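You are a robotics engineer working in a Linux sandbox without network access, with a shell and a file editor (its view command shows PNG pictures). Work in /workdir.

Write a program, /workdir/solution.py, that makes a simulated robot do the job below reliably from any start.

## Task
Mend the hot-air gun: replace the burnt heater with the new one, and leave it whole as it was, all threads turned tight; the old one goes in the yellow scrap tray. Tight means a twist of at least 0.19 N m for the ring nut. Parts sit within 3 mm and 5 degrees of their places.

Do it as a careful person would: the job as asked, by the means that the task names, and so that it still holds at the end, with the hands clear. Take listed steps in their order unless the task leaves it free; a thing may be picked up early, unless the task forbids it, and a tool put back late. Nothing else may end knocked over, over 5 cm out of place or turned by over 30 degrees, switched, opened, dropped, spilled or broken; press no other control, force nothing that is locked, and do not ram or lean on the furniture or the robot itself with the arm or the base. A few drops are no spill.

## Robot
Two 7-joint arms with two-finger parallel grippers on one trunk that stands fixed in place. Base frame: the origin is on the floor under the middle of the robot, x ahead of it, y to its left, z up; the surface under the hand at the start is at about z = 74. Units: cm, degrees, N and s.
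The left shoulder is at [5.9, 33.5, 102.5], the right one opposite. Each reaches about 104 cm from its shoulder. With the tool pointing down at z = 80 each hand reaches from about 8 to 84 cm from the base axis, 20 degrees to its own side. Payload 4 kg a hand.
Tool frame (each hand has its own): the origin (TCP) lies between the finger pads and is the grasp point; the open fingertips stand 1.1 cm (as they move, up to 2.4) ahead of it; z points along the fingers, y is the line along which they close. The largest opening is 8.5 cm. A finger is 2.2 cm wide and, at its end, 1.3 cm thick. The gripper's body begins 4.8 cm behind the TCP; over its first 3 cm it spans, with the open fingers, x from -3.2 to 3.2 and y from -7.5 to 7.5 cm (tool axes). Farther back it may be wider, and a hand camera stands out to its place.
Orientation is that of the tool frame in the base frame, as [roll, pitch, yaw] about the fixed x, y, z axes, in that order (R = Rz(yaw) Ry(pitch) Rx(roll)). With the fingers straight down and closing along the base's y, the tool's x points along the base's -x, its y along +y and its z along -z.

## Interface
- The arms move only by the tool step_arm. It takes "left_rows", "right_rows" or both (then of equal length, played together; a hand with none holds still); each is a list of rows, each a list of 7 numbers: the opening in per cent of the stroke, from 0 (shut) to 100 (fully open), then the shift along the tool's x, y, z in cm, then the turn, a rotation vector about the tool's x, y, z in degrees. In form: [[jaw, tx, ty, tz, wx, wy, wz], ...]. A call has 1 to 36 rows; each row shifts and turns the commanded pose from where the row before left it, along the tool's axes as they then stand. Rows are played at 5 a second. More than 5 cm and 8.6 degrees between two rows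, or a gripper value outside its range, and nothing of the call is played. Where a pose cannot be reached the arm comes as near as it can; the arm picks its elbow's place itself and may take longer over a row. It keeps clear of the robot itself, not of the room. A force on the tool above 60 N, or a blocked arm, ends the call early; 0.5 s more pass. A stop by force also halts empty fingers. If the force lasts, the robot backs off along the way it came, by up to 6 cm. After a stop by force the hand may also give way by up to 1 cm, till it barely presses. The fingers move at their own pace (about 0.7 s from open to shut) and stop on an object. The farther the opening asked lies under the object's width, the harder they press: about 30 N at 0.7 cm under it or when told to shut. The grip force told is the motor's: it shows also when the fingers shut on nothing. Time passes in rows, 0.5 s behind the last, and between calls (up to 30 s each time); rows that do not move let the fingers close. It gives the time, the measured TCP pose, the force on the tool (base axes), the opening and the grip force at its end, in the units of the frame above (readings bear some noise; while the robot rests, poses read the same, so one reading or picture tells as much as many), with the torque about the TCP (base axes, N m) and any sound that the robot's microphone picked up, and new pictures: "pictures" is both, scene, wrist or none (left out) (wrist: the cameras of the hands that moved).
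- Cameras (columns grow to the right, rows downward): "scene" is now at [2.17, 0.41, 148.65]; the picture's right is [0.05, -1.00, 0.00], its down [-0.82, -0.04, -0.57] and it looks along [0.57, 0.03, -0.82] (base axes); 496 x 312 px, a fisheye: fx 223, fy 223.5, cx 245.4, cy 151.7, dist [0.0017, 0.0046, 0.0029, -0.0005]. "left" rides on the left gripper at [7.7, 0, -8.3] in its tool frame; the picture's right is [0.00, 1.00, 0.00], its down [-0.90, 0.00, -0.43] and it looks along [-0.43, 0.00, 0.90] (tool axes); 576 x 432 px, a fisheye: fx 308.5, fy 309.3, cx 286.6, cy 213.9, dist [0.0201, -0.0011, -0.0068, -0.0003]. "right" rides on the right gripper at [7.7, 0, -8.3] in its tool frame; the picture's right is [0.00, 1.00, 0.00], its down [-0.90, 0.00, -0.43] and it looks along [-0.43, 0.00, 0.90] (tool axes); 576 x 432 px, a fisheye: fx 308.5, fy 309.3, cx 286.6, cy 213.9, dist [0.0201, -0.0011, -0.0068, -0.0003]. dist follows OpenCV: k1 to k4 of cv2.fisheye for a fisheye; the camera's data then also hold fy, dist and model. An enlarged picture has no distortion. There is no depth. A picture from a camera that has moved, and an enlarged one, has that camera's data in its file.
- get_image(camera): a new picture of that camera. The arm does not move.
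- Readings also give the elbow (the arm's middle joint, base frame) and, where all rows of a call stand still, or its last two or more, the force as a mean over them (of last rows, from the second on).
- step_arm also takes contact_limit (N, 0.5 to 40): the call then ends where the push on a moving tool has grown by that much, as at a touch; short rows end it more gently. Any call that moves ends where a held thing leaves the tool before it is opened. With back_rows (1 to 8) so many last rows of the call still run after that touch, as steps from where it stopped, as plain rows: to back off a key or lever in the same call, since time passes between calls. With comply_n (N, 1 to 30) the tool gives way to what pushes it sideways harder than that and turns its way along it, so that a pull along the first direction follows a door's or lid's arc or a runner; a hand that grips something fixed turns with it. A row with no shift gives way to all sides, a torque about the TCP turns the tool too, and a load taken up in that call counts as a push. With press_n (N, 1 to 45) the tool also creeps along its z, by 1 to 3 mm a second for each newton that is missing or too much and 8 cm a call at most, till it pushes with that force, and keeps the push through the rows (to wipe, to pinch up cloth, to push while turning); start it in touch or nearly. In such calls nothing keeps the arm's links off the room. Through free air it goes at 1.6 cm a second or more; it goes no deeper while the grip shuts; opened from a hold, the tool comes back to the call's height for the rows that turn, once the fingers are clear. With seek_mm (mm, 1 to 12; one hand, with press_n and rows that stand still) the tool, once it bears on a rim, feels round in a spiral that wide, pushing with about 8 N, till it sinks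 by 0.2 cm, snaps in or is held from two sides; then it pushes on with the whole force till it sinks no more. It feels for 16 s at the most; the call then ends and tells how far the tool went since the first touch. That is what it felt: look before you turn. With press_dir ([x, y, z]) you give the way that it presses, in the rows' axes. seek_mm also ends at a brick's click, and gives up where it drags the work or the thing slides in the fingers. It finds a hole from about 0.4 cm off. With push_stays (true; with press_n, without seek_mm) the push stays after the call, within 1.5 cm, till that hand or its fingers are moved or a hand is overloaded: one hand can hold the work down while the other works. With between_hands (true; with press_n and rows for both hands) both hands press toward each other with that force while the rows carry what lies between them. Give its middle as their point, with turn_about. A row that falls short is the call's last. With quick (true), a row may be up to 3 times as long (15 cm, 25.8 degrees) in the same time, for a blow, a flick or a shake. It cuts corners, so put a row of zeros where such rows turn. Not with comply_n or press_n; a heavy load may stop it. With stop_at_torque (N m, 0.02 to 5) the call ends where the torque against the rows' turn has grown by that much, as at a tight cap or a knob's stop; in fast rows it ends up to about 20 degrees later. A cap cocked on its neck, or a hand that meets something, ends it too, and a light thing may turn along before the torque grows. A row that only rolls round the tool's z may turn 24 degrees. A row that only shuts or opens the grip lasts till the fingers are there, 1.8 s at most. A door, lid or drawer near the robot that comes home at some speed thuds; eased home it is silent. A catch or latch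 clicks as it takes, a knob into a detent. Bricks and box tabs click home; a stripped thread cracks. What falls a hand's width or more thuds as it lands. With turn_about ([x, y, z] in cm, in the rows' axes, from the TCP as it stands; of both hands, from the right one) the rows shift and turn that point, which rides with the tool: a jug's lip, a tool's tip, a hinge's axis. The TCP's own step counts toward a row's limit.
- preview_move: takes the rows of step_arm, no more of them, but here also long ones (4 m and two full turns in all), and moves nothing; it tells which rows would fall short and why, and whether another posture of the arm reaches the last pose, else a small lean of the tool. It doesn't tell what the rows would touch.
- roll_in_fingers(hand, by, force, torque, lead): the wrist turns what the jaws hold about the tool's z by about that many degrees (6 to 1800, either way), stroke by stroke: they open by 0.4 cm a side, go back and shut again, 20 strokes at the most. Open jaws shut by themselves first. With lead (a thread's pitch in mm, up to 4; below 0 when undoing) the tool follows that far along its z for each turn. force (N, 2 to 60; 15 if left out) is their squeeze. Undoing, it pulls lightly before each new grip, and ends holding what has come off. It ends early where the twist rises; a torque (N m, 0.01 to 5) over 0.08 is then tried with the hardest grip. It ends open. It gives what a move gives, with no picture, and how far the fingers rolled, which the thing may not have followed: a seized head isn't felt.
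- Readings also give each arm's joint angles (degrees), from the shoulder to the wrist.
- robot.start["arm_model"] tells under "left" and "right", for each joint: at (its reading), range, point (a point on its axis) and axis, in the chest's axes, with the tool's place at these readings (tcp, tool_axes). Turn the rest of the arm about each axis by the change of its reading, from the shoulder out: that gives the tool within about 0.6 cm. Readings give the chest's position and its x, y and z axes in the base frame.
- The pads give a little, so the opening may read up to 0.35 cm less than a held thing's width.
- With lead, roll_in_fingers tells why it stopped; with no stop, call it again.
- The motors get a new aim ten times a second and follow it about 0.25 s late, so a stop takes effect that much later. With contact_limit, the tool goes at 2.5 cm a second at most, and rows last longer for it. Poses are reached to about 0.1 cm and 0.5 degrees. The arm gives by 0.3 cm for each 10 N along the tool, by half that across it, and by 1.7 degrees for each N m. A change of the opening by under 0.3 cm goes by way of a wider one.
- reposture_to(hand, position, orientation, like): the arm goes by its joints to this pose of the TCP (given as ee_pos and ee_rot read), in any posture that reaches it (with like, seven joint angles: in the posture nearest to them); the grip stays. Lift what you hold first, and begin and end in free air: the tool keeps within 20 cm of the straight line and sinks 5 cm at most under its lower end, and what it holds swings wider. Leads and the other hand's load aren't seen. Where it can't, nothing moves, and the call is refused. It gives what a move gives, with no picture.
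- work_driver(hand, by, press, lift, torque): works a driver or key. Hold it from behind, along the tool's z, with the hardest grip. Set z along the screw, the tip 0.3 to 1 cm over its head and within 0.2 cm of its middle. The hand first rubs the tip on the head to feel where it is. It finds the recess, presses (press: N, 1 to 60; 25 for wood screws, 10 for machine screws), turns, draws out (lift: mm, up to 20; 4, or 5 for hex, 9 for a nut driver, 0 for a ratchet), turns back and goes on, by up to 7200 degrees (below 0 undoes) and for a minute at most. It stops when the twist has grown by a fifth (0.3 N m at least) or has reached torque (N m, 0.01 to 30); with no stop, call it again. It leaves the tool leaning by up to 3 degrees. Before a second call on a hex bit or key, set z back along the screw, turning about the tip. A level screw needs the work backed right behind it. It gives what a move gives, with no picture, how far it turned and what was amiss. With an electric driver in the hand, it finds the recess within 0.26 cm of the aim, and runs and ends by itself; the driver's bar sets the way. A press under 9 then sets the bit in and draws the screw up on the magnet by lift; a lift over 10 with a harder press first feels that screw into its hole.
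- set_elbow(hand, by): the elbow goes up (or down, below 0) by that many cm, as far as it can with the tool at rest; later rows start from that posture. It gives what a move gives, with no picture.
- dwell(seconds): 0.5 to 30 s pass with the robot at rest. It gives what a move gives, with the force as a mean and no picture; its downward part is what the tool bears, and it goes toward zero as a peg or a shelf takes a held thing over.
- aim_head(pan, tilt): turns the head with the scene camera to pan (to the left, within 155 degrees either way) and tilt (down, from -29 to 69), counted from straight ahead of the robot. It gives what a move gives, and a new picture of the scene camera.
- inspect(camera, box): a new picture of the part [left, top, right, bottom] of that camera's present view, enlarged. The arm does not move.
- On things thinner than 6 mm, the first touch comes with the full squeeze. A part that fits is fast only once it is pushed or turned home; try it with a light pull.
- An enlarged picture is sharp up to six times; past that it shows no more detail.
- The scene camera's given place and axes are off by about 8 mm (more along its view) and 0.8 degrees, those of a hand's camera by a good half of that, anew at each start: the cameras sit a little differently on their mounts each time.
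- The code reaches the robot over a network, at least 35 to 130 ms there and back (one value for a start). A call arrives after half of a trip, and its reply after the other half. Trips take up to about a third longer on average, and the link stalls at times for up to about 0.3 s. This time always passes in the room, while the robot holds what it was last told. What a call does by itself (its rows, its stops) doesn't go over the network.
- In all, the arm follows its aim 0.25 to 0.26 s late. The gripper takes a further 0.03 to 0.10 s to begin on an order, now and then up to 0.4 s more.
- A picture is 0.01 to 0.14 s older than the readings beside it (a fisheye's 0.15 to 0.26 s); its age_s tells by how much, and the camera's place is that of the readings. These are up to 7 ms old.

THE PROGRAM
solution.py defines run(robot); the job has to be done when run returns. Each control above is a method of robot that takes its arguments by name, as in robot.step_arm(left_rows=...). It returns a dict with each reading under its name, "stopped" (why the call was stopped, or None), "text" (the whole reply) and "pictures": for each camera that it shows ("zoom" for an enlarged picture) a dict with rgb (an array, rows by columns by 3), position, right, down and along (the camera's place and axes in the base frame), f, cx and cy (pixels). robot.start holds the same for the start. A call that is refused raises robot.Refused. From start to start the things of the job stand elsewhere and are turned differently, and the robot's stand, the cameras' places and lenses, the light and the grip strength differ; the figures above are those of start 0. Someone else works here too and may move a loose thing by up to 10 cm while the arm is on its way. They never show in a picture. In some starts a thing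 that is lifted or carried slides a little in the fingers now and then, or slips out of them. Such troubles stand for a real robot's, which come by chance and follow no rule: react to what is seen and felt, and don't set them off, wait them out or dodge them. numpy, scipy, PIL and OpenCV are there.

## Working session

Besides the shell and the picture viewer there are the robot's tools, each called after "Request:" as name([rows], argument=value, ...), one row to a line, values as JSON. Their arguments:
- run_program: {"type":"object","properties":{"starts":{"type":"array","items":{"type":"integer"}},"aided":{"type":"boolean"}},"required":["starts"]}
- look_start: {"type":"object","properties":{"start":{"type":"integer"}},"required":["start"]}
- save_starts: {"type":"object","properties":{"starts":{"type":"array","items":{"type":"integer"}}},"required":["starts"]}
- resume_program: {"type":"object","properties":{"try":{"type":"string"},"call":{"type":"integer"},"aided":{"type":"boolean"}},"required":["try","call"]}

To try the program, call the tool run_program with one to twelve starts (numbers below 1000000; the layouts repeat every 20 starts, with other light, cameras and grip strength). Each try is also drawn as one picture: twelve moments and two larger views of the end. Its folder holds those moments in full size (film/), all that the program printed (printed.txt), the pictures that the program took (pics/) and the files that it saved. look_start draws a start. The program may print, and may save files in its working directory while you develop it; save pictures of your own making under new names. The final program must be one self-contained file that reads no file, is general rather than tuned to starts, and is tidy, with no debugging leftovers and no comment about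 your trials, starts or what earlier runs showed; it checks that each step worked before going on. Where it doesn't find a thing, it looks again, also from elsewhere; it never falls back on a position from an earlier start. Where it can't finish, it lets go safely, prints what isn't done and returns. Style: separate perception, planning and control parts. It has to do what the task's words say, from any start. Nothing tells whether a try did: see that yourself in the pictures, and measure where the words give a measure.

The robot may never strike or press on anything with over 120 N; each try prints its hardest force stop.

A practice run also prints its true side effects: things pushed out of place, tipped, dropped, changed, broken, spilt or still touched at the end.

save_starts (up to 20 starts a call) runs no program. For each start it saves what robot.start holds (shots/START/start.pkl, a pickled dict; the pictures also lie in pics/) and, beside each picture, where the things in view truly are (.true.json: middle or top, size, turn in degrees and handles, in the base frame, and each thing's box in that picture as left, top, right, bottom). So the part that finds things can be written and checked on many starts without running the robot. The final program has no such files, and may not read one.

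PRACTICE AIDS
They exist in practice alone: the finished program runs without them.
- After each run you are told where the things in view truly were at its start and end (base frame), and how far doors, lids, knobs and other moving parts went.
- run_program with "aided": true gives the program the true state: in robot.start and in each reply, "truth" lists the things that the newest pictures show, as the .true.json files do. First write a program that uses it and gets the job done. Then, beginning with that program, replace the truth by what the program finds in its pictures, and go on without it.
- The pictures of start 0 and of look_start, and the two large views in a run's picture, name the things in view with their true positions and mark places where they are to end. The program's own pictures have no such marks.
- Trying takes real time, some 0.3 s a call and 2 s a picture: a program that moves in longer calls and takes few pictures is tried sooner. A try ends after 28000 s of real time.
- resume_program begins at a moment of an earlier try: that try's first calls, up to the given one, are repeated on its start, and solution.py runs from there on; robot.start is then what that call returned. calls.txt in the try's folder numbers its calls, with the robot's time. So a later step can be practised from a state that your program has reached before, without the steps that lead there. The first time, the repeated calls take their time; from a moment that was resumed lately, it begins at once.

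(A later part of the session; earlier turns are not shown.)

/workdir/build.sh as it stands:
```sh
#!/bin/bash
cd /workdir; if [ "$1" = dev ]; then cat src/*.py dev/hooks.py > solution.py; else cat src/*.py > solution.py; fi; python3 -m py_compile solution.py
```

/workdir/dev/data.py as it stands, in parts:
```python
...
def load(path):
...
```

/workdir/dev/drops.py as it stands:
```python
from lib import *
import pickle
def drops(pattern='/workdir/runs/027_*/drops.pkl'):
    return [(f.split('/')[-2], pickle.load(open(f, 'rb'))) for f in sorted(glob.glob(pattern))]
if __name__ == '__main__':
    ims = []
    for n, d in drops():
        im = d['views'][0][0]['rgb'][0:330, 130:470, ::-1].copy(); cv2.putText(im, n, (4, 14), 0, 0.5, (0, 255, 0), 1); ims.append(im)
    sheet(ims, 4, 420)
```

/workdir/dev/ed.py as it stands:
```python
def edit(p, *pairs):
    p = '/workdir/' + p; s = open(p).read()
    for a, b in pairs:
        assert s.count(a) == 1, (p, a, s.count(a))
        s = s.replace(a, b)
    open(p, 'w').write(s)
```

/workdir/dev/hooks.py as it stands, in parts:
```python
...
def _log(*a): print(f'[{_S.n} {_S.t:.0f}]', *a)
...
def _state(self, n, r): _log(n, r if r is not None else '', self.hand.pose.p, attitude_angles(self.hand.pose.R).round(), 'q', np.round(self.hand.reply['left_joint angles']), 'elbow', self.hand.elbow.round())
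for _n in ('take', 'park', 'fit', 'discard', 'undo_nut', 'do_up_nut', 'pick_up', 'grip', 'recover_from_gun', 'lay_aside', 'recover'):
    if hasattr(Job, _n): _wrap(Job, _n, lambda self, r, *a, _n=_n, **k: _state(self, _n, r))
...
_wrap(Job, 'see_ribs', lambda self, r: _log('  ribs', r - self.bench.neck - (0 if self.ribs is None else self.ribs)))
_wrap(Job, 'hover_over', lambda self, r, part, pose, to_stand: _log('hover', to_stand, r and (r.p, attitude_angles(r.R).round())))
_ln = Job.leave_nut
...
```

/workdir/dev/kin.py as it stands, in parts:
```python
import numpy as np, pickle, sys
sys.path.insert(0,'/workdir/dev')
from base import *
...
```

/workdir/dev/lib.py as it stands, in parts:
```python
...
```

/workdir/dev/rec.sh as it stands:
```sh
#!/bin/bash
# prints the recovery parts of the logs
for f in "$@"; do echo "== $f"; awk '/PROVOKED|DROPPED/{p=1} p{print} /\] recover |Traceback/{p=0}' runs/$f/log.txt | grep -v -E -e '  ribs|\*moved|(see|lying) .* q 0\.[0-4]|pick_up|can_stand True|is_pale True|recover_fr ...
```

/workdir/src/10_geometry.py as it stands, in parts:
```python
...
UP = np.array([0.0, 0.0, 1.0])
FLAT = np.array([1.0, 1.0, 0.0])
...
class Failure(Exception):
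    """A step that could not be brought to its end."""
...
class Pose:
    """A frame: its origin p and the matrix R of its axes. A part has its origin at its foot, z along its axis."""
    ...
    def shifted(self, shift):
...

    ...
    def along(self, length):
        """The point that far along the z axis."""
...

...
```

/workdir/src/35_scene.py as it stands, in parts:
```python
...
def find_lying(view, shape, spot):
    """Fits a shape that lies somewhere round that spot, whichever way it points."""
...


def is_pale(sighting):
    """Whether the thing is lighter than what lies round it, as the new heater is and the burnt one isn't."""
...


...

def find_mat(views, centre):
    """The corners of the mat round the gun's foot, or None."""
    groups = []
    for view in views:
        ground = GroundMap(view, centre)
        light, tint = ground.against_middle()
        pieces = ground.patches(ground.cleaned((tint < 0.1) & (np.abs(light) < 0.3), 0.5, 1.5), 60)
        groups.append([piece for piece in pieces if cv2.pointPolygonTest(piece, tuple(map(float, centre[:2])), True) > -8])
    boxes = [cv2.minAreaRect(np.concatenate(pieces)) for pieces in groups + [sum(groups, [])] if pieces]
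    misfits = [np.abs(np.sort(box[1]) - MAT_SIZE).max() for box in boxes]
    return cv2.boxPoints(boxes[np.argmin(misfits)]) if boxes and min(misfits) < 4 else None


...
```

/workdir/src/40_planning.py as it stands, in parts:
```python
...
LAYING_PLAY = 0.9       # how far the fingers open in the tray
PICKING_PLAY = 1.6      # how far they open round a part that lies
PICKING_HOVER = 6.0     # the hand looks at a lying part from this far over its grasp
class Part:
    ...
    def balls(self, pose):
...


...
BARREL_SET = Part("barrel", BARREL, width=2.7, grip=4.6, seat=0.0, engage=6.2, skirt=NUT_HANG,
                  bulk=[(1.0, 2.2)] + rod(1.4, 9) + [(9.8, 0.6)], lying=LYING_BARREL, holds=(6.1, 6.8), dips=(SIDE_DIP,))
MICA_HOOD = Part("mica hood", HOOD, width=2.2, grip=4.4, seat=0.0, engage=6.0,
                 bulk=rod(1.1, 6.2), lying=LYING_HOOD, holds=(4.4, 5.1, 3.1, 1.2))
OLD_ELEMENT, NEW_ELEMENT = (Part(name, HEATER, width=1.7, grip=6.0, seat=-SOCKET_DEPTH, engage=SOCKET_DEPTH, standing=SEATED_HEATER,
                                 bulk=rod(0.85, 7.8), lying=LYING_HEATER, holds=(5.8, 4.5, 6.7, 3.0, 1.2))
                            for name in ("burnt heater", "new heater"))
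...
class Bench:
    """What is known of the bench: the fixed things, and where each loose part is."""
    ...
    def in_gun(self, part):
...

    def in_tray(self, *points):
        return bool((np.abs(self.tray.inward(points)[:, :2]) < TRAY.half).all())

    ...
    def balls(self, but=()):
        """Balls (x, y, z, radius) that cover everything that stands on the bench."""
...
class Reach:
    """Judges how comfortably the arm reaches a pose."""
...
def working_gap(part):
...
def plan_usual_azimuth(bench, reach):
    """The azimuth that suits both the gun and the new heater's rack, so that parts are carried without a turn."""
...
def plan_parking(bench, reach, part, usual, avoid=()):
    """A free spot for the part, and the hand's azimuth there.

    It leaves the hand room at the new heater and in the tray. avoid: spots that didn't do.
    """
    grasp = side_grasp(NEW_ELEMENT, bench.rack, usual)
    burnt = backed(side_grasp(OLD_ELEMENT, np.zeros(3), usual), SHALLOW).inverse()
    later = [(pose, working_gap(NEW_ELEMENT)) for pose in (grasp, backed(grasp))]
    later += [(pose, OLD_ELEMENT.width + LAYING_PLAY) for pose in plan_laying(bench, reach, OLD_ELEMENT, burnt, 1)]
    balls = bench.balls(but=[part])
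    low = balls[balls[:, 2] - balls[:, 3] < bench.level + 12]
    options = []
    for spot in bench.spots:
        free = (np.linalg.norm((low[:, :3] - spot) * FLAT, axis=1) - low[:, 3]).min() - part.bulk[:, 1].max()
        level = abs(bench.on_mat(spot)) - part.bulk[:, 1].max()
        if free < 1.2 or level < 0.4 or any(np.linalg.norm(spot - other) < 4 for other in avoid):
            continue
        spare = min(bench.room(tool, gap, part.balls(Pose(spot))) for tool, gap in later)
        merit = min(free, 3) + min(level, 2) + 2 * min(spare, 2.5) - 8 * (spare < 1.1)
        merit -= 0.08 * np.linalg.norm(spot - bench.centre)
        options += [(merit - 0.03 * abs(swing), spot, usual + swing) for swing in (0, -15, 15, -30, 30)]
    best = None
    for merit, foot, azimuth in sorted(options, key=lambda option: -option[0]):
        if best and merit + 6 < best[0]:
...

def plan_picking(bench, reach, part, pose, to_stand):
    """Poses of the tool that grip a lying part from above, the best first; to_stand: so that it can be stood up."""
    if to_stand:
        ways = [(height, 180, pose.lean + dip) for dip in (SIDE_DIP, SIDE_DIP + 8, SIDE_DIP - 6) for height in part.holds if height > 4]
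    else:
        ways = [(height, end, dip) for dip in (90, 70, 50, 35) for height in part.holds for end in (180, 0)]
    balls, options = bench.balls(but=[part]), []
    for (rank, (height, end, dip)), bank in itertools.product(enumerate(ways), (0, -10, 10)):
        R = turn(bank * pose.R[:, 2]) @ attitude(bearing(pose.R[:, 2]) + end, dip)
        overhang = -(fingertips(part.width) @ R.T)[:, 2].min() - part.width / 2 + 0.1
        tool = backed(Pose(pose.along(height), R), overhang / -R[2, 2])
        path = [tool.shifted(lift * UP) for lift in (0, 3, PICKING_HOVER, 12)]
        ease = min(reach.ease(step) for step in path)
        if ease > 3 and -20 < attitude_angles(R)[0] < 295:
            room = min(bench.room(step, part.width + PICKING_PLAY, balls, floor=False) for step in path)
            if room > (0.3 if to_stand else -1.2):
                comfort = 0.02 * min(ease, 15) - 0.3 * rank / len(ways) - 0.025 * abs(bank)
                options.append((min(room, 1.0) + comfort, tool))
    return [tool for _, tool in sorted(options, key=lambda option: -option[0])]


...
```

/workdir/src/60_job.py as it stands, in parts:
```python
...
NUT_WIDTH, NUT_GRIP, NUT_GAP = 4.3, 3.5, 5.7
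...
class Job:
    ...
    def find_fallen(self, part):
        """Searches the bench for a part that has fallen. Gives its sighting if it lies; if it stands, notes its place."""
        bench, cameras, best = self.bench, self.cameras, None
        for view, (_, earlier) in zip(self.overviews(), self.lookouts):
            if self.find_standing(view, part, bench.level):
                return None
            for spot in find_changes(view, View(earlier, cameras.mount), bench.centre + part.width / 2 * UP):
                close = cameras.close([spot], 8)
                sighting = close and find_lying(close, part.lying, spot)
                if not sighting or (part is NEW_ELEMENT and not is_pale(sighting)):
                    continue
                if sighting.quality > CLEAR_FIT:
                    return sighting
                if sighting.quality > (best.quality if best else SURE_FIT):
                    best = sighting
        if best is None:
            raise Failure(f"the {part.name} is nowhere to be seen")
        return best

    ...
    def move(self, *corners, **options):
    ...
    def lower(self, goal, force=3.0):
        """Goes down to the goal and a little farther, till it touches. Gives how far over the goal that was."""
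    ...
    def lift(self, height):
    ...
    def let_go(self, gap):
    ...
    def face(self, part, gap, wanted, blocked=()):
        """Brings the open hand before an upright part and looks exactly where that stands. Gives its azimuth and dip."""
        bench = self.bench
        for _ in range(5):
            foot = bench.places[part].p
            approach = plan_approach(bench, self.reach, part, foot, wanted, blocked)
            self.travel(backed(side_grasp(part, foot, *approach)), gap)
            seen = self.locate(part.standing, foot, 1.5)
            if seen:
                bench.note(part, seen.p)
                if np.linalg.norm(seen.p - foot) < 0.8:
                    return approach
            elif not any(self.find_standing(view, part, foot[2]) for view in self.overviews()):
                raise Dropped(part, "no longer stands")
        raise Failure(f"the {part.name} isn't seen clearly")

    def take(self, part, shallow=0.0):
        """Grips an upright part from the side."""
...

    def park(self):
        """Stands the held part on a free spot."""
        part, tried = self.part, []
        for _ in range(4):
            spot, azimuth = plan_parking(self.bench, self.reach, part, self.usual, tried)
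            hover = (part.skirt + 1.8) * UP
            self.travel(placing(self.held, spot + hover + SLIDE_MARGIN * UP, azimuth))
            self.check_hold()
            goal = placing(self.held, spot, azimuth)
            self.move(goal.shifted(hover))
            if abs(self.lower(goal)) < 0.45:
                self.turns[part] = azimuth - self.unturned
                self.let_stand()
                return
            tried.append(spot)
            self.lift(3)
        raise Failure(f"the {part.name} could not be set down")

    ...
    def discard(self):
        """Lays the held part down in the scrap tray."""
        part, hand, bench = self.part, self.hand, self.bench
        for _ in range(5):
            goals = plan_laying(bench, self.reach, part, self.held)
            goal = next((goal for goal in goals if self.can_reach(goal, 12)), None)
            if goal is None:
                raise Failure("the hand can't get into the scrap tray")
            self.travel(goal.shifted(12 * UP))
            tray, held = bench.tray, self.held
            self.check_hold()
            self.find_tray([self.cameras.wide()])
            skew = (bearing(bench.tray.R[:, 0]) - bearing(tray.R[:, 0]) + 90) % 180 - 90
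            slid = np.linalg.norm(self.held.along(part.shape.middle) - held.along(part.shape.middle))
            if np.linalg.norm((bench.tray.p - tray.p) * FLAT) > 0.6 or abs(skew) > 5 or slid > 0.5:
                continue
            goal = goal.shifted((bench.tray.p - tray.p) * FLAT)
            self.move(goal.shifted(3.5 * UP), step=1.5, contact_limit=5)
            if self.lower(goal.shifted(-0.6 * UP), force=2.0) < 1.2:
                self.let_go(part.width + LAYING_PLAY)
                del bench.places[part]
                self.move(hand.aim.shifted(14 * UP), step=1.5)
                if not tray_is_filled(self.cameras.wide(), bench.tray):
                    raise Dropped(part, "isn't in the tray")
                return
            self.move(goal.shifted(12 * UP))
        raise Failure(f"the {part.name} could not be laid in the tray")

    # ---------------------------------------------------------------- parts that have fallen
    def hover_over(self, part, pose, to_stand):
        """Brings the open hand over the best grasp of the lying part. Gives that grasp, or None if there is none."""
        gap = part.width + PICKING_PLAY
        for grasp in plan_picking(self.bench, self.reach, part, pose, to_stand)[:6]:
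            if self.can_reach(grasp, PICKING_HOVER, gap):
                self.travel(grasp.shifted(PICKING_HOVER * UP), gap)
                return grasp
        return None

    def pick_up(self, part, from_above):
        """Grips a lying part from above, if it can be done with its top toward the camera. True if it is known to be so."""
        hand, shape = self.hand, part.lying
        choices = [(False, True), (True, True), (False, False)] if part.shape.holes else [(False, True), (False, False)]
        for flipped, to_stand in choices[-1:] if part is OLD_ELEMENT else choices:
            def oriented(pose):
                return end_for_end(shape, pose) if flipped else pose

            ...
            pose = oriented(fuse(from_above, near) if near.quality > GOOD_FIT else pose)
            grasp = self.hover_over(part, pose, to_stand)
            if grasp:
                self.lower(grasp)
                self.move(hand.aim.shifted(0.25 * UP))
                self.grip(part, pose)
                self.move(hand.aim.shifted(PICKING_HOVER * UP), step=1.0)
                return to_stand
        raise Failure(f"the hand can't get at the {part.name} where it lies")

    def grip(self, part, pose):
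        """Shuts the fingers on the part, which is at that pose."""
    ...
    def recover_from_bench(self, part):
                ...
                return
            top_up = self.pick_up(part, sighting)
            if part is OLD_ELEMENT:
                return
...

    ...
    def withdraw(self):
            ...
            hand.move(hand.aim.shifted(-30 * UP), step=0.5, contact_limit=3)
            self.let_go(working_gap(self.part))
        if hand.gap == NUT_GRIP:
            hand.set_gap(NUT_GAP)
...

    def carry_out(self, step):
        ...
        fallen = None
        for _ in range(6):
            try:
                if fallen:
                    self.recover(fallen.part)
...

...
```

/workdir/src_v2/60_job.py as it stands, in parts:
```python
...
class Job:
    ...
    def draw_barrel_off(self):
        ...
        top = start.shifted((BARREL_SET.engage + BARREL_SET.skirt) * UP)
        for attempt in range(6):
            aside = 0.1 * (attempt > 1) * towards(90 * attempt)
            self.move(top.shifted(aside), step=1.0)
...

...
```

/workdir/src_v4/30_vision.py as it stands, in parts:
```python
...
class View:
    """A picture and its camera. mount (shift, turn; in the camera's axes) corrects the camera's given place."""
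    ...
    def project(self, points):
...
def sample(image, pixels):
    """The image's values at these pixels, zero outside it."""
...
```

View /workdir/runs/031_start5/film.png

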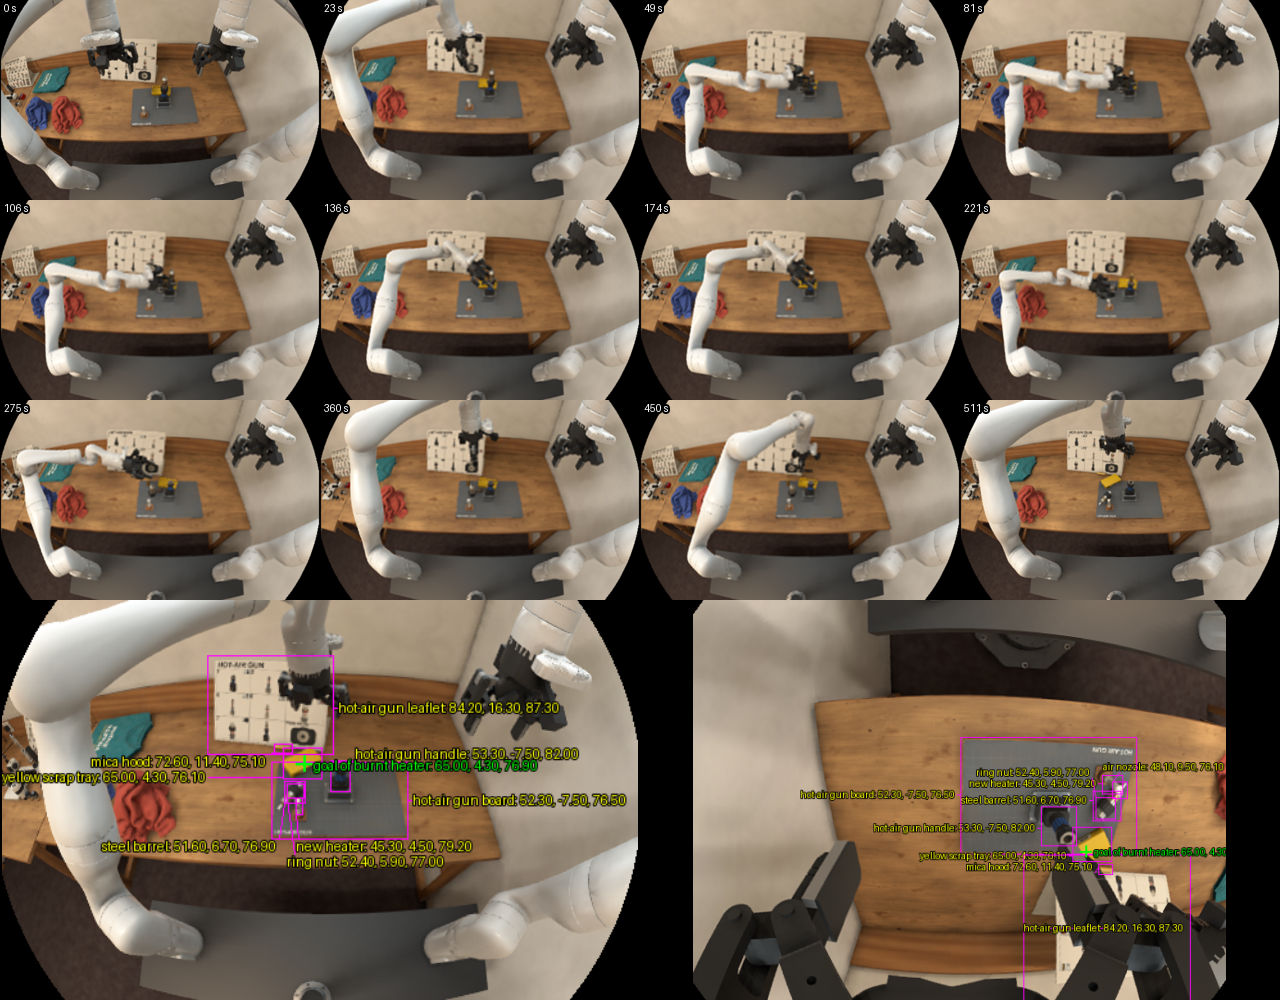

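```bash
cd /workdir; sed -n '108,140p' runs/031_start5/log.txt | cut -c1-250; W=130 dev/rec.sh 031_start9 | tail -42
```

```text
[201 458]   held burnt heater err [-0.12 -0.34  0.22] tilt 83.7/79 q 0.54 grip [5.06 0.11 1.4 ] slid [ 0.51  0.04 -0.47]
[202 458]   tray (array([62.76, -6.81, 74.95]), 78, 0.89) [62.7, -6.8, 75.3]
[205 467]   held burnt heater err [-0.05  0.16 -0.38] tilt 94.1/89 q 0.68 grip [4.54 0.11 1.93] slid [-0.51 -0.04  0.46]
[206 467]   tray (array([62.74, -6.76, 74.93]), 78, 0.89) [62.7, -6.8, 75.3]
[209 476]   held burnt heater err [-0.15 -0.3   0.23] tilt 82.6/79 q 0.59 grip [5.05 0.11 1.32] slid [ 0.5   0.06 -0.45]
[210 476]   tray (array([62.75, -6.76, 74.95]), 78, 0.89) [62.7, -6.8, 75.3]
[213 484]   held burnt heater err [ 0.03  0.14 -0.35] tilt 94.5/89 q 0.67 grip [4.54 0.11 1.96] slid [-0.5  -0.05  0.45]
[214 484]   tray (array([62.73, -6.77, 74.94]), 78, 0.89) [62.7, -6.8, 75.3]
[214 484] Traceback (most recent call last):
[   File "solution.py", line 1951, in h
[     try: g()
[          ~^^
[   File "solution.py", line 1801, in remove_heater
[     self.discard()
[     ~~~~~~~~~~~~^^
[   File "solution.py", line 1917, in g
[     r = f(self, *a, **k); after(self, r, *a, **k); return r
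[   File "solution.py", line 1584, in discard
[     raise Failure(f"the {part.name} could not be laid in the tray")
[ <run_path>.Failure: the burnt heater could not be laid in the tray
[ 
Stopped: the burnt heater could not be laid in the tray. Not done: put the burnt heater in the scrap tray; fit the new heater; put the mica hood back; put the barrel back; turn the ring nut tight.
[214 484]    can_stand False
[215 495]    !step_arm row 26 contact [63.54, -3.75, 77.7] [-0.1, -0.3, 0.0] 1.62
[217 497]    *moved burnt heater [63.5 -6.3 76.2] -> [63.5 -6.3 81.1] 90
[217 497]    *moved scrap yellow [62.8 -6.8 75.3] -> [62.8 -6.8 80.3] None
[217 497]    *moved yellow scrap tray [62.8 -6.8 76.1] -> [62.8 -6.8 81.1] 0
[218 501]    *moved mica hood [62.4  6.  78. ] -> [72.6 11.4 75.1] 90
[218 501]    *moved steel barrel [54.9  3.1 78.7] -> [51.6  6.7 76.9] 100
[218 501]    *moved burnt heater [63.5 -6.3 81.1] -> [67.4  5.  75.5] 99
[218 501]    *moved scrap yellow [62.8 -6.8 80.3] -> [65.   4.3 76.9] None
[218 501]    *moved yellow scrap tray [62.8 -6.8 81.1] -> [65.   4.3 76.1] 180
[218 501]    !step_arm heard: thud [50.43, 10.63, 110.73] [-0.2, -0.7, 0.4] 4.32
[266 558] near mica hood err [ 0.12 -0.1 0.06] tilt 88.3/90 q 0.92
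[266 558] fused mica hood err [ 0.1 -0.14 -0.27] tilt 89.1/90 q2 0.92
[268 564] hover False (([56.68, 3.76, 77.07]), ([252., 90., 0.]))
[269 567] lower 2.5
[277 584] perched mica hood err [-3.86 -6.39 15.29] tilt 35.7/90 q 0.55
[283 594] lying mica hood err [-0.01 -0.21 -0.03] tilt 89.5/90 q 0.86
[283 594] hover True None
[283 594] hover True None
[285 614] hover False (([56.62, 3.78, 77.27]), ([252., 90., 0.]))
[286 614] near mica hood err [ 0.11 -0.09 0.04] tilt 91.9/90 q 0.92
[286 614] fused mica hood err [ 0.06 -0.2 -0.19] tilt 90.4/90 q2 0.92
[288 620] hover False (([56.68, 3.8 , 77.14]), ([252., 90., 0.]))
[289 623] lower 2.43
[297 640] perched mica hood err [-3.89 -6.62 14.92] tilt 36.6/90 q 0.52
[303 651] lying mica hood err [-0.01 -0.2 -0.03] tilt 89.4/90 q 0.85
[303 651] hover True None
[303 651] hover True None
[305 671] hover False (([56.61, 3.79, 77.26]), ([252., 90., 0.]))
[306 671] near mica hood err [ 0.11 -0.07 0.08] tilt 91.5/90 q 0.90
[306 671] fused mica hood err [ 0.06 -0.19 -0.19] tilt 90.3/90 q2 0.90
[308 678] hover False (([56.68, 3.8 , 77.13]), ([252., 90., 0.]))
[309 681] lower 2.41
[317 697] perched mica hood err [-3.55 -6.59 14.93] tilt 35.0/90 q 0.43
[323 708] lying mica hood err [-0.03 -0.2 -0.1 ] tilt 90.7/90 q 0.83
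[323 708] hover True None
[323 708] hover True None
[325 728] hover False (([56.57, 3.69, 77.19]), ([252., 90., 0.]))
[326 728] near mica hood err [ 0.11 -0.07 0.06] tilt 88.4/90 q 0.92
[326 728] fused mica hood err [ 0.08 -0.14 -0.32] tilt 88.2/90 q2 0.92
[328 735] hover False (([56.65, 3.76, 77.05]), ([252., 90., 0.]))
[329 738] lower 2.5
[337 755] perched mica hood err [-3.92 -6.53 15.13] tilt 35.7/90 q 0.51
[343 766] lying mica hood err [-0.02 -0.2 -0.05] tilt 89.4/90 q 0.83
[343 766] hover True None
[343 766] hover True None
[345 785] hover False (([56.6 , 3.79, 77.25]), ([252., 90., 0.]))
[346 785] near mica hood err [ 0.13 -0.1 0.01] tilt 92.1/90 q 0.91
[346 785] fused mica hood err [ 0.11 -0.14 -0.32] tilt 91.0/90 q2 0.91
[348 793] hover False (([56.71, 3.86, 77.02]), ([252., 90., 0.]))
[349 795] lower 2.53
Stopped: the mica hood has left the hand. Not done: put the mica hood back; put the barrel back; turn the ring nut tight.
[354 805] end {'new heater': ([53.3, -2.5, 90.7], 0), 'mica hood': ([57.2, 5.8, 76.0], 90), 'steel barrel': ([55.0, 9.4, 78.7], 0)
```

```bash
cd /workdir; for s in 4 9 12 13 14; do echo == $s; awk '/PROVOKED .*burnt/{p=1} p{print} /\] discard |PROVOKED .*new/{p=0}' runs/031_start$s/log.txt | grep -E 'PROVOKED|lying burnt.* q 0\.[6-9]|near|hover|grip \[|lower|recover |discard' | sed -E 's/ q \[.*//; s/array//g; s/ +/ /g; s/ (spot|off|by) \[.*//' | cut -c1-140; done
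```

```text
== 4
[132 295] PROVOKED ('burnt heater', 'discard') [63.06 -2.36 97.93]
[141 305] recover [63.58 3.99 95.35] [88. 20. -0.]
[148 314] held burnt heater err [ 0. -0.02 -0.06] tilt 0.2/0 q 0.87 grip [-0.16 -0.07 0.74] slid [-0.14 -0.08 -0.09]
[153 325] held burnt heater err [ 0.02 -0.08 0.08] tilt 80.0/80 q 0.88 grip [-0.14 -0.07 0.72] slid [-0.01 -0.02 -0.02]
[157 333] lower 0.56
[160 337] discard [ 54.85 -12.84 91.75] [270. 100. 0.]
== 9
[128 276] PROVOKED ('burnt heater', 'discard') [61.75 2.76 93.14]
[141 298] lying burnt heater err [ 0.63 -0.67 -0.42] tilt 72.9/90 q 0.72
[142 298] lying burnt heater err [ 0.74 -0.65 -0.6 ] tilt 73.3/90 q 0.76
[142 298] recover [ 48.49 0.57 107.8 ] [15. 95. -0.]
[152 328] held new heater err [-0.04 -0.05 -0.05] tilt 0.3/0 q 0.88 grip [-0.31 0.03 -0.02] slid [-0.22 0.06 0.11]
[155 332] PROVOKED ('new heater', 'fit') [52.39 -0.91 95.88]
== 12
[150 320] PROVOKED ('burnt heater', 'discard') [56.93 -3.15 95.35]
[165 338] lying burnt heater err [ 0.26 -0.02 -0.21] tilt 88.4/90 q 0.86
[167 360] hover False (([ 59.36, -10.85, 77.24]), ([104., 70., 0.]))
[168 360] near burnt heater err [0.05 0.01 0.15] tilt 93.5/90 q 0.59
[170 366] hover False (([ 59.57, -12.52, 77.64]), ([104., 70., 0.]))
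[171 370] lower -0.18
[174 374] recover [ 59.62 -12.6 83.77] [104. 70. 0.]
[177 382] held burnt heater err [-0.01 0.27 0.24] tilt 98.7/80 q 0.68 grip [2.97 0.04 2.91] slid [ 0.19 0.05 -0.08]
[181 394] lower 0.72
[184 398] discard [56.81 -2.5 93.04] [278. 80. 0.]
== 13
[138 302] PROVOKED ('burnt heater', 'discard') [57.38 2.99 96.73]
[147 311] recover [58.4 8.99 95.32] [88. 20. -0.]
[154 320] held burnt heater err [-0.03 -0.06 -0.09] tilt 0.4/0 q 0.86 grip [ 0.06 -0.02 0.74] slid [-0.04 -0.06 0.03]
[158 326] held burnt heater err [-0.05 0.09 0.01] tilt 70.1/70 q 0.83 grip [ 0.09 -0.02 0.72] slid [-0.02 0.01 0.02]
[162 335] lower 0.81
[165 339] discard [47.73 1.02 92.84] [130. 90. 0.]
== 14
[242 600] PROVOKED ('burnt heater', 'discard') [60.7 -9.4 96.21]
[273 680] lying burnt heater err [-0.22 -0.06 0.66] tilt 65.6/90 q 0.67
[274 680] lying burnt heater err [-5.55 2.91 0.64] tilt 99.1/90 q 0.66
[280 680] lying burnt heater err [-3.75 7.16 -1.37] tilt 69.4/90 q 0.69
[289 743] lying burnt heater err [0.08 0.09 0.71] tilt 92.6/90 q 0.78
[291 761] hover False (([ 56.32, -13.57, 78.38]), ([72., 90., 0.]))
[292 761] near burnt heater err [-0.17 -0.32 0.53] tilt 87.2/90 q 0.80
[294 768] hover False (([ 56.21, -13.72, 77.89]), ([72., 90., 0.]))
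[295 772] lower -0.19
[298 777] recover [ 56.15 -13.74 83.95] [73. 90. 0.]
[301 781] held burnt heater err [-0.03 0.07 -0.14] tilt 69.9/70 q 0.91 grip [-0.87 -0.04 1.92] slid [-0.14 -0.04 0.17]
[307 803] lower 0.69
[310 807] discard [ 63.13 -11.43 94.08] [80. 70. -0.]
```

```bash
cd /workdir; awk '/PROVOKED .*burnt/{p=1} p{print} /\] discard |PROVOKED .*new/{p=0}' runs/031_start12/log.txt | grep -v ' lying\| see ' | cut -c1-220; echo; awk '/PROVOKED .*burnt/{p=1} p{print} /\] discard |PROVOKED .*new/{p=0}' runs/031_start14/log.txt | grep -v ' lying\| see ' | cut -c1-220; cat runs/031_start12/printed.txt | tail; sed -n '176,186p' runs/031_start12/calls.txt
```

```text
[150 320] PROVOKED ('burnt heater', 'discard') [56.93 -3.15 95.35]
[150 320] DROPPED the burnt heater has left the hand
dropped: the burnt heater has left the hand
[153 326]    !step_arm left hand out of reach, approached as far as the arm can: row 1 (row 1: joint 6 at its end (1 is at the shoulder); short by 2.2 cm and 0.0 degrees) [57.1, -4.26, 102.2] [-1.0, 0.0, -0.7] 3.24
[156 329]   perched new heater err [ 8.17 -9.46 12.07] tilt 35.2/0 q 0.41
[156 329] recover_from_gun False [48.58 12.85 97.51] [88. 20. -0.] q [-40.  50. -44. 106. -46.  55. 131.] elbow [ 30.  54. 130.]
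[167 360] hover False (array([ 59.36, -10.85,  77.24]), array([104.,  70.,   0.]))
[168 360]   near burnt heater err [0.05 0.01 0.15] tilt 93.5/90 q 0.59
[168 360]     fused burnt heater err [0.05 0.06 0.14] tilt 88.3/90 q2 0.59 by [-0.22  0.07  0.35]
[170 366] hover False (array([ 59.57, -12.52,  77.64]), array([104.,  70.,   0.]))
[171 370]    !step_arm row 18 contact [59.63, -12.54, 77.46] [0.2, 0.4, 1.4] 3.29
[171 370] lower -0.18
[173 372] grip  [ 59.64 -12.54  77.71] [104.  70.   0.] q [ 27.  60. -17.  64.   2.  42.  42.] elbow [ 39.  17. 123.]
[174 374] pick_up False [ 59.62 -12.6   83.77] [104.  70.   0.] q [ 27.  56. -18.  62.   2.  48.  40.] elbow [ 37.  18. 127.]
[174 374] recover  [ 59.62 -12.6   83.77] [104.  70.   0.] q [ 27.  56. -18.  62.   2.  48.  40.] elbow [ 37.  18. 127.]
[177 382]   held burnt heater err [-0.01  0.27  0.24] tilt 98.7/80 q 0.68 grip [2.97 0.04 2.91] slid [ 0.19  0.05 -0.08]
[178 382]   tray (array([56.41, -0.01, 74.95]), 97, 0.84) [56.4, -0.1, 75.3]
[180 393]    !step_arm row 10 contact [56.81, -2.55, 78.94] [-0.3, -0.2, 0.1] 1.69
[181 394] lower 0.72
[184 398]    tray_is_filled True
[184 398] discard  [56.81 -2.5  93.04] [278.  80.   0.] q [  50.   57.   37.   42.  -22.   93. -123.] elbow [ 29.   6. 125.]

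[242 600] PROVOKED ('burnt heater', 'discard') [60.7  -9.4  96.21]
[242 600] DROPPED the burnt heater has left the hand
dropped: the burnt heater has left the hand
[248 608]   perched burnt heater err [-3.7   5.67 14.62] tilt 35.9/90 q 0.40
[248 608] recover_from_gun False [53.79  2.98 97.58] [88. 20. -0.] q [-36.  73. -77.  96.  -0.  35.  85.] elbow [ 38.  58. 115.]
[291 761] hover False (array([ 56.32, -13.57,  78.38]), array([72., 90.,  0.]))
[292 761]   near burnt heater err [-0.17 -0.32  0.53] tilt 87.2/90 q 0.80
[292 761]     fused burnt heater err [-0.04 -0.05  0.07] tilt 89.6/90 q2 0.80 by [-0.15 -0.13 -0.84]
[294 768] hover False (array([ 56.21, -13.72,  77.89]), array([72., 90.,  0.]))
[295 772]    !step_arm row 18 contact [56.22, -13.73, 77.7] [-0.1, 0.6, 0.9] 3.32
[295 772] lower -0.19
[297 775] grip  [ 56.2  -13.75  78.01] [72. 90.  0.] q [ 34.  71. -34.  40.  33.  75.  52.] elbow [ 39.  12. 117.]
[298 777] pick_up False [ 56.15 -13.74  83.95] [73. 90.  0.] q [ 34.  67. -34.  36.  32.  82.  54.] elbow [ 38.  12. 119.]
[298 777] recover  [ 56.15 -13.74  83.95] [73. 90.  0.] q [ 34.  67. -34.  36.  32.  82.  54.] elbow [ 38.  12. 119.]
[301 781]   held burnt heater err [-0.03  0.07 -0.14] tilt 69.9/70 q 0.91 grip [-0.87 -0.04  1.92] slid [-0.14 -0.04  0.17]
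[302 781]   tray (array([62.83, -8.59, 74.92]), 100, 0.59) [62.8, -8.3, 75.3]
[304 785]   tray (array([62.38, -8.54, 74.88]), 101, 0.73) [62.8, -8.3, 75.3]
[306 802]    !step_arm row 11 contact [63.03, -11.52, 79.98] [0.5, -0.5, -0.8] 1.65
[307 803] lower 0.69
[310 807]    tray_is_filled True
[310 807] discard  [ 63.13 -11.43  94.08] [80. 70. -0.] q [ 22.  64. -42.  29.  20.  83.  60.] elbow [ 41.  20. 121.]
dropped: the barrel has left the hand
dropped: the mica hood has left the hand
dropped: the burnt heater has left the hand
dropped: the new heater has left the hand
The gun is mended.
176 382.1 s step_arm
177 382.3 s inspect
178 385.5 s get_image
179 390.7 s step_arm
180 393.4 s step_arm
181 394.2 s step_arm
182 395.2 s step_arm
183 398.1 s step_arm
184 398.2 s get_image
185 405.7 s step_arm
186 405.9 s inspect
```

```bash
cd /workdir; cat > /tmp/e.py <<'E'
import sys; sys.path.insert(0,'/workdir/dev')
from ed import edit
edit('src/40_planning.py',
('''    def in_tray(self, *points):''','''    def neighbour(self, point, within):
        """The nearest part that stands beside the gun within that distance of the point, or None."""
        distances = {part: np.linalg.norm((pose.p - point) * FLAT) for part, pose in self.places.items() if not self.in_gun(part)}
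        return min((part for part in distances if distances[part] < within), key=distances.get, default=None)

    def has_space(self, part, pose):
        """Whether the part could be at that pose, or something else is known to be there."""
        own, others = part.balls(pose), self.balls(but=[part])
        return (np.linalg.norm(own[:, None, :3] - others[:, :3], axis=2) - own[:, 3:] - others[:, 3]).min() > -1.3

    def in_tray(self, *points):'''),
('''in the tray. avoid: spots that didn't do.''','''in the tray. avoid: points, each with the distance to keep from it.'''),
('''any(np.linalg.norm(spot - other) < 4 for other in avoid)''','''any(np.linalg.norm(spot - point) < distance for point, distance in avoid)'''),
('''def plan_picking(bench, reach, part, pose, to_stand):
    """Poses of the tool that grip a lying part from above, the best first; to_stand: so that it can be stood up."""
''','''def plan_picking(bench, reach, part, pose, to_stand, least=0.3):
    """Poses of the tool that grip a lying part from above with at least that room, the best first.

    to_stand: so that the part can be stood up.
    """
'''),
('''            if room > (0.3 if to_stand else -1.2):''','''            if room > least:'''))
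edit('src/60_job.py',
('''                if not sighting or (part is NEW_ELEMENT and not is_pale(sighting)):
''','''                if not sighting or not bench.has_space(part, sighting.pose) or (part is NEW_ELEMENT and not is_pale(sighting)):
'''),
('''    def park(self):
        """Stands the held part on a free spot."""
        part, tried = self.part, []
''','''    def park(self, *avoid):
        """Stands the held part on a free spot. avoid: points, each with the distance to keep from it."""
        part, avoid = self.part, list(avoid)
'''),
('''self.usual, tried)''','''self.usual, avoid)'''),
('''            tried.append(spot)''','''            avoid.append((spot, 4))'''),
('''        for _ in range(5):
            goals = plan_laying''','''        for attempt in range(6):
            goals = plan_laying'''),
('''abs(skew) > 5 or slid > 0.5:''','''abs(skew) > 5 or slid > 0.5 + 0.3 * attempt:'''),
('''    def hover_over(self, part, pose, to_stand):
        """Brings the open hand over the best grasp of the lying part. Gives that grasp, or None if there is none."""
        gap = part.width + PICKING_PLAY
        for grasp in plan_picking(self.bench, self.reach, part, pose, to_stand)[:6]:
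''','''    def hover_over(self, part, pose, to_stand, blocked=()):
        """Brings the open hand over the best grasp of the lying part that is unlike the blocked ones. Gives it, or None."""
        gap = part.width + PICKING_PLAY
        grasps = [grasp for grasp in plan_picking(self.bench, self.reach, part, pose, to_stand, 0.3 if to_stand else -1.2)
                  if all(np.linalg.norm(grasp.along(-8) - other.along(-8)) > 2.5 for other in blocked)]
        for grasp in grasps[:6]:
'''),
('''            grasp = self.hover_over(part, pose, to_stand)
            if grasp:
                self.lower(grasp)
                self.move(hand.aim.shifted(0.25 * UP))
                self.grip(part, pose)
                self.move(hand.aim.shifted(PICKING_HOVER * UP), step=1.0)
                return to_stand
        raise Failure(f"the hand can't get at the {part.name} where it lies")
''','''            if self.reach_down(part, pose, to_stand):
                self.grip(part, pose)
                self.move(hand.aim.shifted(PICKING_HOVER * UP), step=1.0)
                return to_stand
        raise Failure(f"the hand can't get at the {part.name} where it lies")

    def reach_down(self, part, pose, to_stand):
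        """Brings the open fingers down round the lying part, in another way if they meet something. True if they got there."""
        blocked = []
        for _ in range(4):
            grasp = self.hover_over(part, pose, to_stand, blocked)
            if grasp is None:
                break
            if self.lower(grasp) < 1.2:
                self.move(self.hand.aim.shifted(0.25 * UP))
                return True
            blocked.append(grasp)
            self.move(grasp.shifted(PICKING_HOVER * UP), step=1.0)
        return False

    def make_room(self, part, pose):
        """If the lying part is hard to get at and another one stands close to it, takes that one away. True if it did."""
        bench, middle = self.bench, pose.along(part.shape.middle)
        neighbour = bench.neighbour(middle, 9)
        if neighbour is None or plan_picking(bench, self.reach, part, pose, False, 0.7):
            return False
        bench.places[part] = pose
        self.take(neighbour)
        self.lift(3)
        self.park((middle, 11))
        return True
'''),
('''        for _ in range(4):
            self.bench.places.pop(part, None)
''','''        for _ in range(6):
            self.bench.places.pop(part, None)
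'''),
('''            top_up = self.pick_up(part, sighting)
''','''            if self.make_room(part, sighting.pose):
                continue
            top_up = self.pick_up(part, sighting)
'''),
('''            self.let_go(working_gap(self.part))
        if hand.gap == NUT_GRIP:''','''            self.let_go(self.part.width + LAYING_PLAY)
        if hand.gap == NUT_GRIP:'''))
edit('dev/hooks.py',("lambda self, r, part, pose, to_stand: _log('hover'","lambda self, r, part, pose, to_stand, *a: _log('hover'"),("'lay_aside', 'recover')","'lay_aside', 'recover', 'make_room')"))
E
python3 /tmp/e.py; cat > dev/t_space.py <<'E'
from drops import *
for n,d in drops():
    print(n, {k:(v if np.ndim(v)==0 else '..') for k,v in d['bench'].items()}.keys()); break
E
cd dev; python3 t_space.py; sed -n 1,25p t_pick.py
```

```text
from drops import *
import time, multiprocessing as mp
def work(a):
    n, d = a; st = pickle.load(open(f'/workdir/shots/{n.split("start")[1]}/start.pkl', 'rb')); reach = Reach(st, 'left')
    b = Bench(d['bench']['neck']); b.__dict__.update(d['bench']); b.tray = Pose(*b.tray); b.leaflet = b.leaflet and Pose(*b.leaflet)
    b.places = {OLD_ELEMENT: Pose(b.neck - 1.8 * UP), NEW_ELEMENT: Pose(b.rack)}
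    usual = plan_usual_azimuth(b, reach)
    spot, az = plan_parking(b, reach, BARREL_SET, usual); b.places[BARREL_SET] = Pose(spot)
    rng = np.random.default_rng(0); part = MICA_HOOD; balls = b.balls(); res = []; t0 = time.time()
    while len(res) < 40:
        pose = lying(part.lying, b.centre + rng.normal(0, 6, 3) * FLAT + [0, 6, 1.1], rng.uniform(0, 360)); mine = part.balls(pose)
        if (np.linalg.norm(mine[:, None, :3] - balls[:, :3], axis=2) - mine[:, None, 3] - balls[:, 3]).min() < -0.3 or b.in_tray(pose.along(3)): continue
        s = plan_picking(b, reach, part, pose, True); a = plan_picking(b, reach, part, pose, False)
        room = min(b.room(a[0].shifted(l * UP), 3.8, balls, floor=False) for l in (0, 3, 6)) if a else -9
        res.append('S' if s else 'a' if room > 0.2 else 'm' if a else '-')
    t1 = time.time(); out = ''
    for dip in (90, 50, 35):
        tool = backed(Pose(np.zeros(3), attitude(0, dip)), 1.5); held = tool.inverse() @ lying(part.lying, np.zeros(3), 180)
        try: g = plan_relaying(b, reach, part, held, dip); out += f' {(g.p - b.centre).round()} {attitude_angles(g.R)[0]:.0f}'
        except Failure: out += ' FAIL'
    return f'{n} {"".join(sorted(res))} {(t1 - t0) / 40:.2f}s {out} {time.time() - t1:.1f}s'
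if __name__ == '__main__':
    with mp.Pool(2) as p: print('\n'.join(p.map(work, drops())))Traceback (most recent call last):
    return a.ndim
           ^^^^^^
AttributeError: 'tuple' object has no attribute 'ndim'

During handling of the above exception, another exception occurred:

Traceback (most recent call last):
  File "/workdir/dev/t_space.py", line 3, in <module>
    print(n, {k:(v if np.ndim(v)==0 else '..') for k,v in d['bench'].items()}.keys()); break
                      ~~~~~~~^^^
ValueError: setting an array element with a sequence. The requested array has an inhomogeneous shape after 2 dimensions. The detected shape was (2, 3) + inhomogeneous part.
```

```bash
cd /workdir/dev; cat > t_space.py <<'E'
from drops import *
import multiprocessing as mp
P={'steel barrel':BARREL_SET,'mica hood':MICA_HOOD,'burnt heater':OLD_ELEMENT,'new heater':NEW_ELEMENT}
def work(a):
    n,d=a; st = pickle.load(open(f'/workdir/shots/{n.split("start")[1]}/start.pkl', 'rb')); reach = Reach(st, 'left')
    b = Bench(d['bench']['neck']); b.__dict__.update(d['bench']); b.tray = Pose(*b.tray); b.leaflet = b.leaflet and Pose(*b.leaflet); b.places={}
    out=n
    for name,part in P.items():
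        t=d['truth'].get(name,{})
        if t.get('tilt',0)<60 or t['centre'][2]<70: continue
        out+=f'\n   {name:13}'
        for pic,zooms in d['views']:
            if name not in zooms: continue
            c=np.array(t['centre']); s=find_lying(View(zooms[name],d['mount']),part.lying,c*FLAT+(b.level+part.width/2)*UP)
            own,others=part.balls(s.pose),b.balls()
            out+=f' | q {s.quality:.2f} gap {(np.linalg.norm(own[:, None, :3] - others[:, :3], axis=2) - own[:, 3:] - others[:, 3]).min():5.2f}'
    b.places = {OLD_ELEMENT: Pose(b.neck - 1.8 * UP), NEW_ELEMENT: Pose(b.rack)}
    usual = plan_usual_azimuth(b, reach); spot, az = plan_parking(b, reach, BARREL_SET, usual)
    try: out+=f'\n   park {spot-b.centre} -> {plan_parking(b, reach, BARREL_SET, usual,[(spot+[2,3,0],11)])[0]-b.centre}'
    except Failure as f: out+=str(f)
    return out
if __name__=='__main__':
    cv2.setNumThreads(1)
    with mp.Pool(2) as p: print('\n'.join(p.map(work,drops())))
E
python3 t_space.py
```

```text
027_start0
   steel barrel  | q 0.34 gap -1.77 | q 0.42 gap -0.77 | q 0.33 gap -1.05
   mica hood     | q 0.92 gap  3.26 | q 0.90 gap  3.26 | q 0.92 gap  3.41
   burnt heater  | q 0.83 gap -0.50 | q 0.77 gap  0.69 | q 0.84 gap -0.57
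   new heater    | q 0.88 gap -0.75 | q 0.83 gap -0.79 | q 0.71 gap -1.88
   park [ 1.62 10.5   0.  ] -> [ 7.62 24.   -0.9 ]
027_start1
   mica hood     | q 0.89 gap  1.91 | q 0.93 gap  2.00 | q 0.85 gap  2.04
   burnt heater  | q 0.75 gap  0.45 | q 0.74 gap  0.25 | q 0.74 gap  0.66
   new heater    | q 0.79 gap  2.51 | q 0.81 gap  2.53 | q 0.77 gap  2.50
   park [ 1.42 10.49  0.  ] -> [ 1.42 25.49 -0.9 ]
027_start13
   park [ 1.53 10.55  0.  ] -> [ 7.53 24.05 -0.9 ]
027_start18
   mica hood     | q 0.73 gap -0.54 | q 0.56 gap  0.13 | q 0.43 gap -0.72
   park [ 1.4  24.02 -0.9 ] -> [-13.6   28.52  -0.9 ]
027_start2
   steel barrel  | q 0.86 gap  3.06 | q 0.48 gap  1.41 | q 0.32 gap  5.27
   burnt heater  | q 0.74 gap -0.60 | q 0.62 gap -0.17 | q 0.27 gap -0.86
   new heater    | q 0.76 gap -1.55 | q 0.87 gap -1.28 | q 0.80 gap -0.36
   park [ 1.53 10.5   0.  ] -> [ 7.53 24.   -0.9 ]
027_start3
   steel barrel  | q 0.67 gap  3.68 | q 0.79 gap  3.43 | q 0.29 gap  6.00
   mica hood     | q 0.90 gap  0.66 | q 0.40 gap -0.91 | q 0.53 gap  1.09
   burnt heater  | q 0.69 gap  0.20 | q 0.69 gap  0.13 | q 0.47 gap -0.01
   park [ 1.43 10.47  0.  ] -> [ 7.43 23.97 -0.9 ]
027_start4
   mica hood     | q 0.73 gap  3.98 | q 0.87 gap  4.36 | q 0.84 gap  4.12
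   burnt heater  | q 0.78 gap  0.25 | q 0.79 gap  0.46 | q 0.79 gap -0.05
   park [ 1.59 10.56  0.  ] -> [ 1.59 25.56 -0.9 ]
027_start5
   steel barrel  | q 0.74 gap  2.84 | q 0.86 gap  3.03 | q 0.49 gap  3.13
   mica hood     | q 0.89 gap  7.90 | q 0.74 gap  7.64 | q 0.90 gap  8.07
   burnt heater  | q 0.81 gap  0.54 | q 0.51 gap  0.53 | q 0.58 gap -0.48
   new heater    | q 0.76 gap  1.82 | q 0.80 gap  1.75 | q 0.75 gap  1.85
   park [ 1.34 10.51  0.  ] -> [ 7.34 24.01 -0.9 ]
027_start7
   burnt heater  | q 0.77 gap  0.40 | q 0.86 gap  0.77 | q 0.73 gap  0.60
   new heater    | q 0.78 gap  5.38 | q 0.77 gap  5.39 | q 0.88 gap  5.33
   park [ 1.53 10.5   0.  ] -> [ 7.53 24.   -0.9 ]
027_start8
   park [ 1.39 10.56  0.  ] -> [ 7.39 24.06 -0.9 ]
```

```bash
cd /workdir/dev; cat t_change.py; cat > /tmp/e.py <<'E'
import sys; sys.path.insert(0,'/workdir/dev')
from ed import edit
edit('src/40_planning.py',
('''    def has_space(self, part, pose):
        """Whether the part could be at that pose, or something else is known to be there."""
        own, others = part.balls(pose), self.balls(but=[part])
        return (np.linalg.norm(own[:, None, :3] - others[:, :3], axis=2) - own[:, 3:] - others[:, 3]).min() > -1.3

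''',''))
edit('src/35_scene.py',
('''def find_mat(views, centre):''','''def is_new(sighting, view, earlier):
    """Whether the sighted thing is one that the view shows and the earlier view doesn't."""
    axis = np.linspace(sighting.pose.along(0.5), sighting.pose.along(sighting.shape.height - 0.5), 30)
    colours = []
    for v in (view, earlier):
        image = np.log(cv2.GaussianBlur(v.rgb.astype(np.float32), (0, 0), 1.5) + 12)
        colours.append(sample(image, v.project(axis)) - np.median(image, (0, 1)))
    return np.median(np.linalg.norm(colours[0] - colours[1], axis=1)) > 0.2


def find_mat(views, centre):'''))
E
python3 /tmp/e.py
```

```text
from drops import *
NAMES = {'steel barrel': 3.85, 'mica hood': 3.1, 'burnt heater': 3.9, 'new heater': 3.9}
def change_of(view, earlier, centre):
    now, then = (GroundMap(v, centre + UP, reach=42) for v in (view, earlier))
    seen, near = now.seen & then.seen, np.ones((3, 3))
    colour = now.colour - np.median((now.colour - then.colour)[seen], 0)
    change = np.maximum(np.maximum(colour - cv2.dilate(then.colour, near), cv2.erode(then.colour, near) - colour), 0)
    return now, np.minimum(np.linalg.norm(change, axis=2) / 0.3, 1) * seen
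ims = []
for n, d in drops()[:6]:
    centre = d['bench']['neck'] * FLAT + d['bench']['level'] * UP
    refs = sorted(glob.glob(f'/workdir/runs/{n}/pics/*_left.png'))[1:3]
    k = 0
    v = View(d['views'][1 + k][0], d['mount'])
    now, ch = change_of(v, View(load(refs[k]), d['mount']), centre)
    ims += [np.clip(np.exp(now.colour) - 12, 0, 255).astype(np.uint8)[..., ::-1], np.dstack([(ch * 255).astype(np.uint8)] * 3)]
sheet(ims, 4, 400)
```

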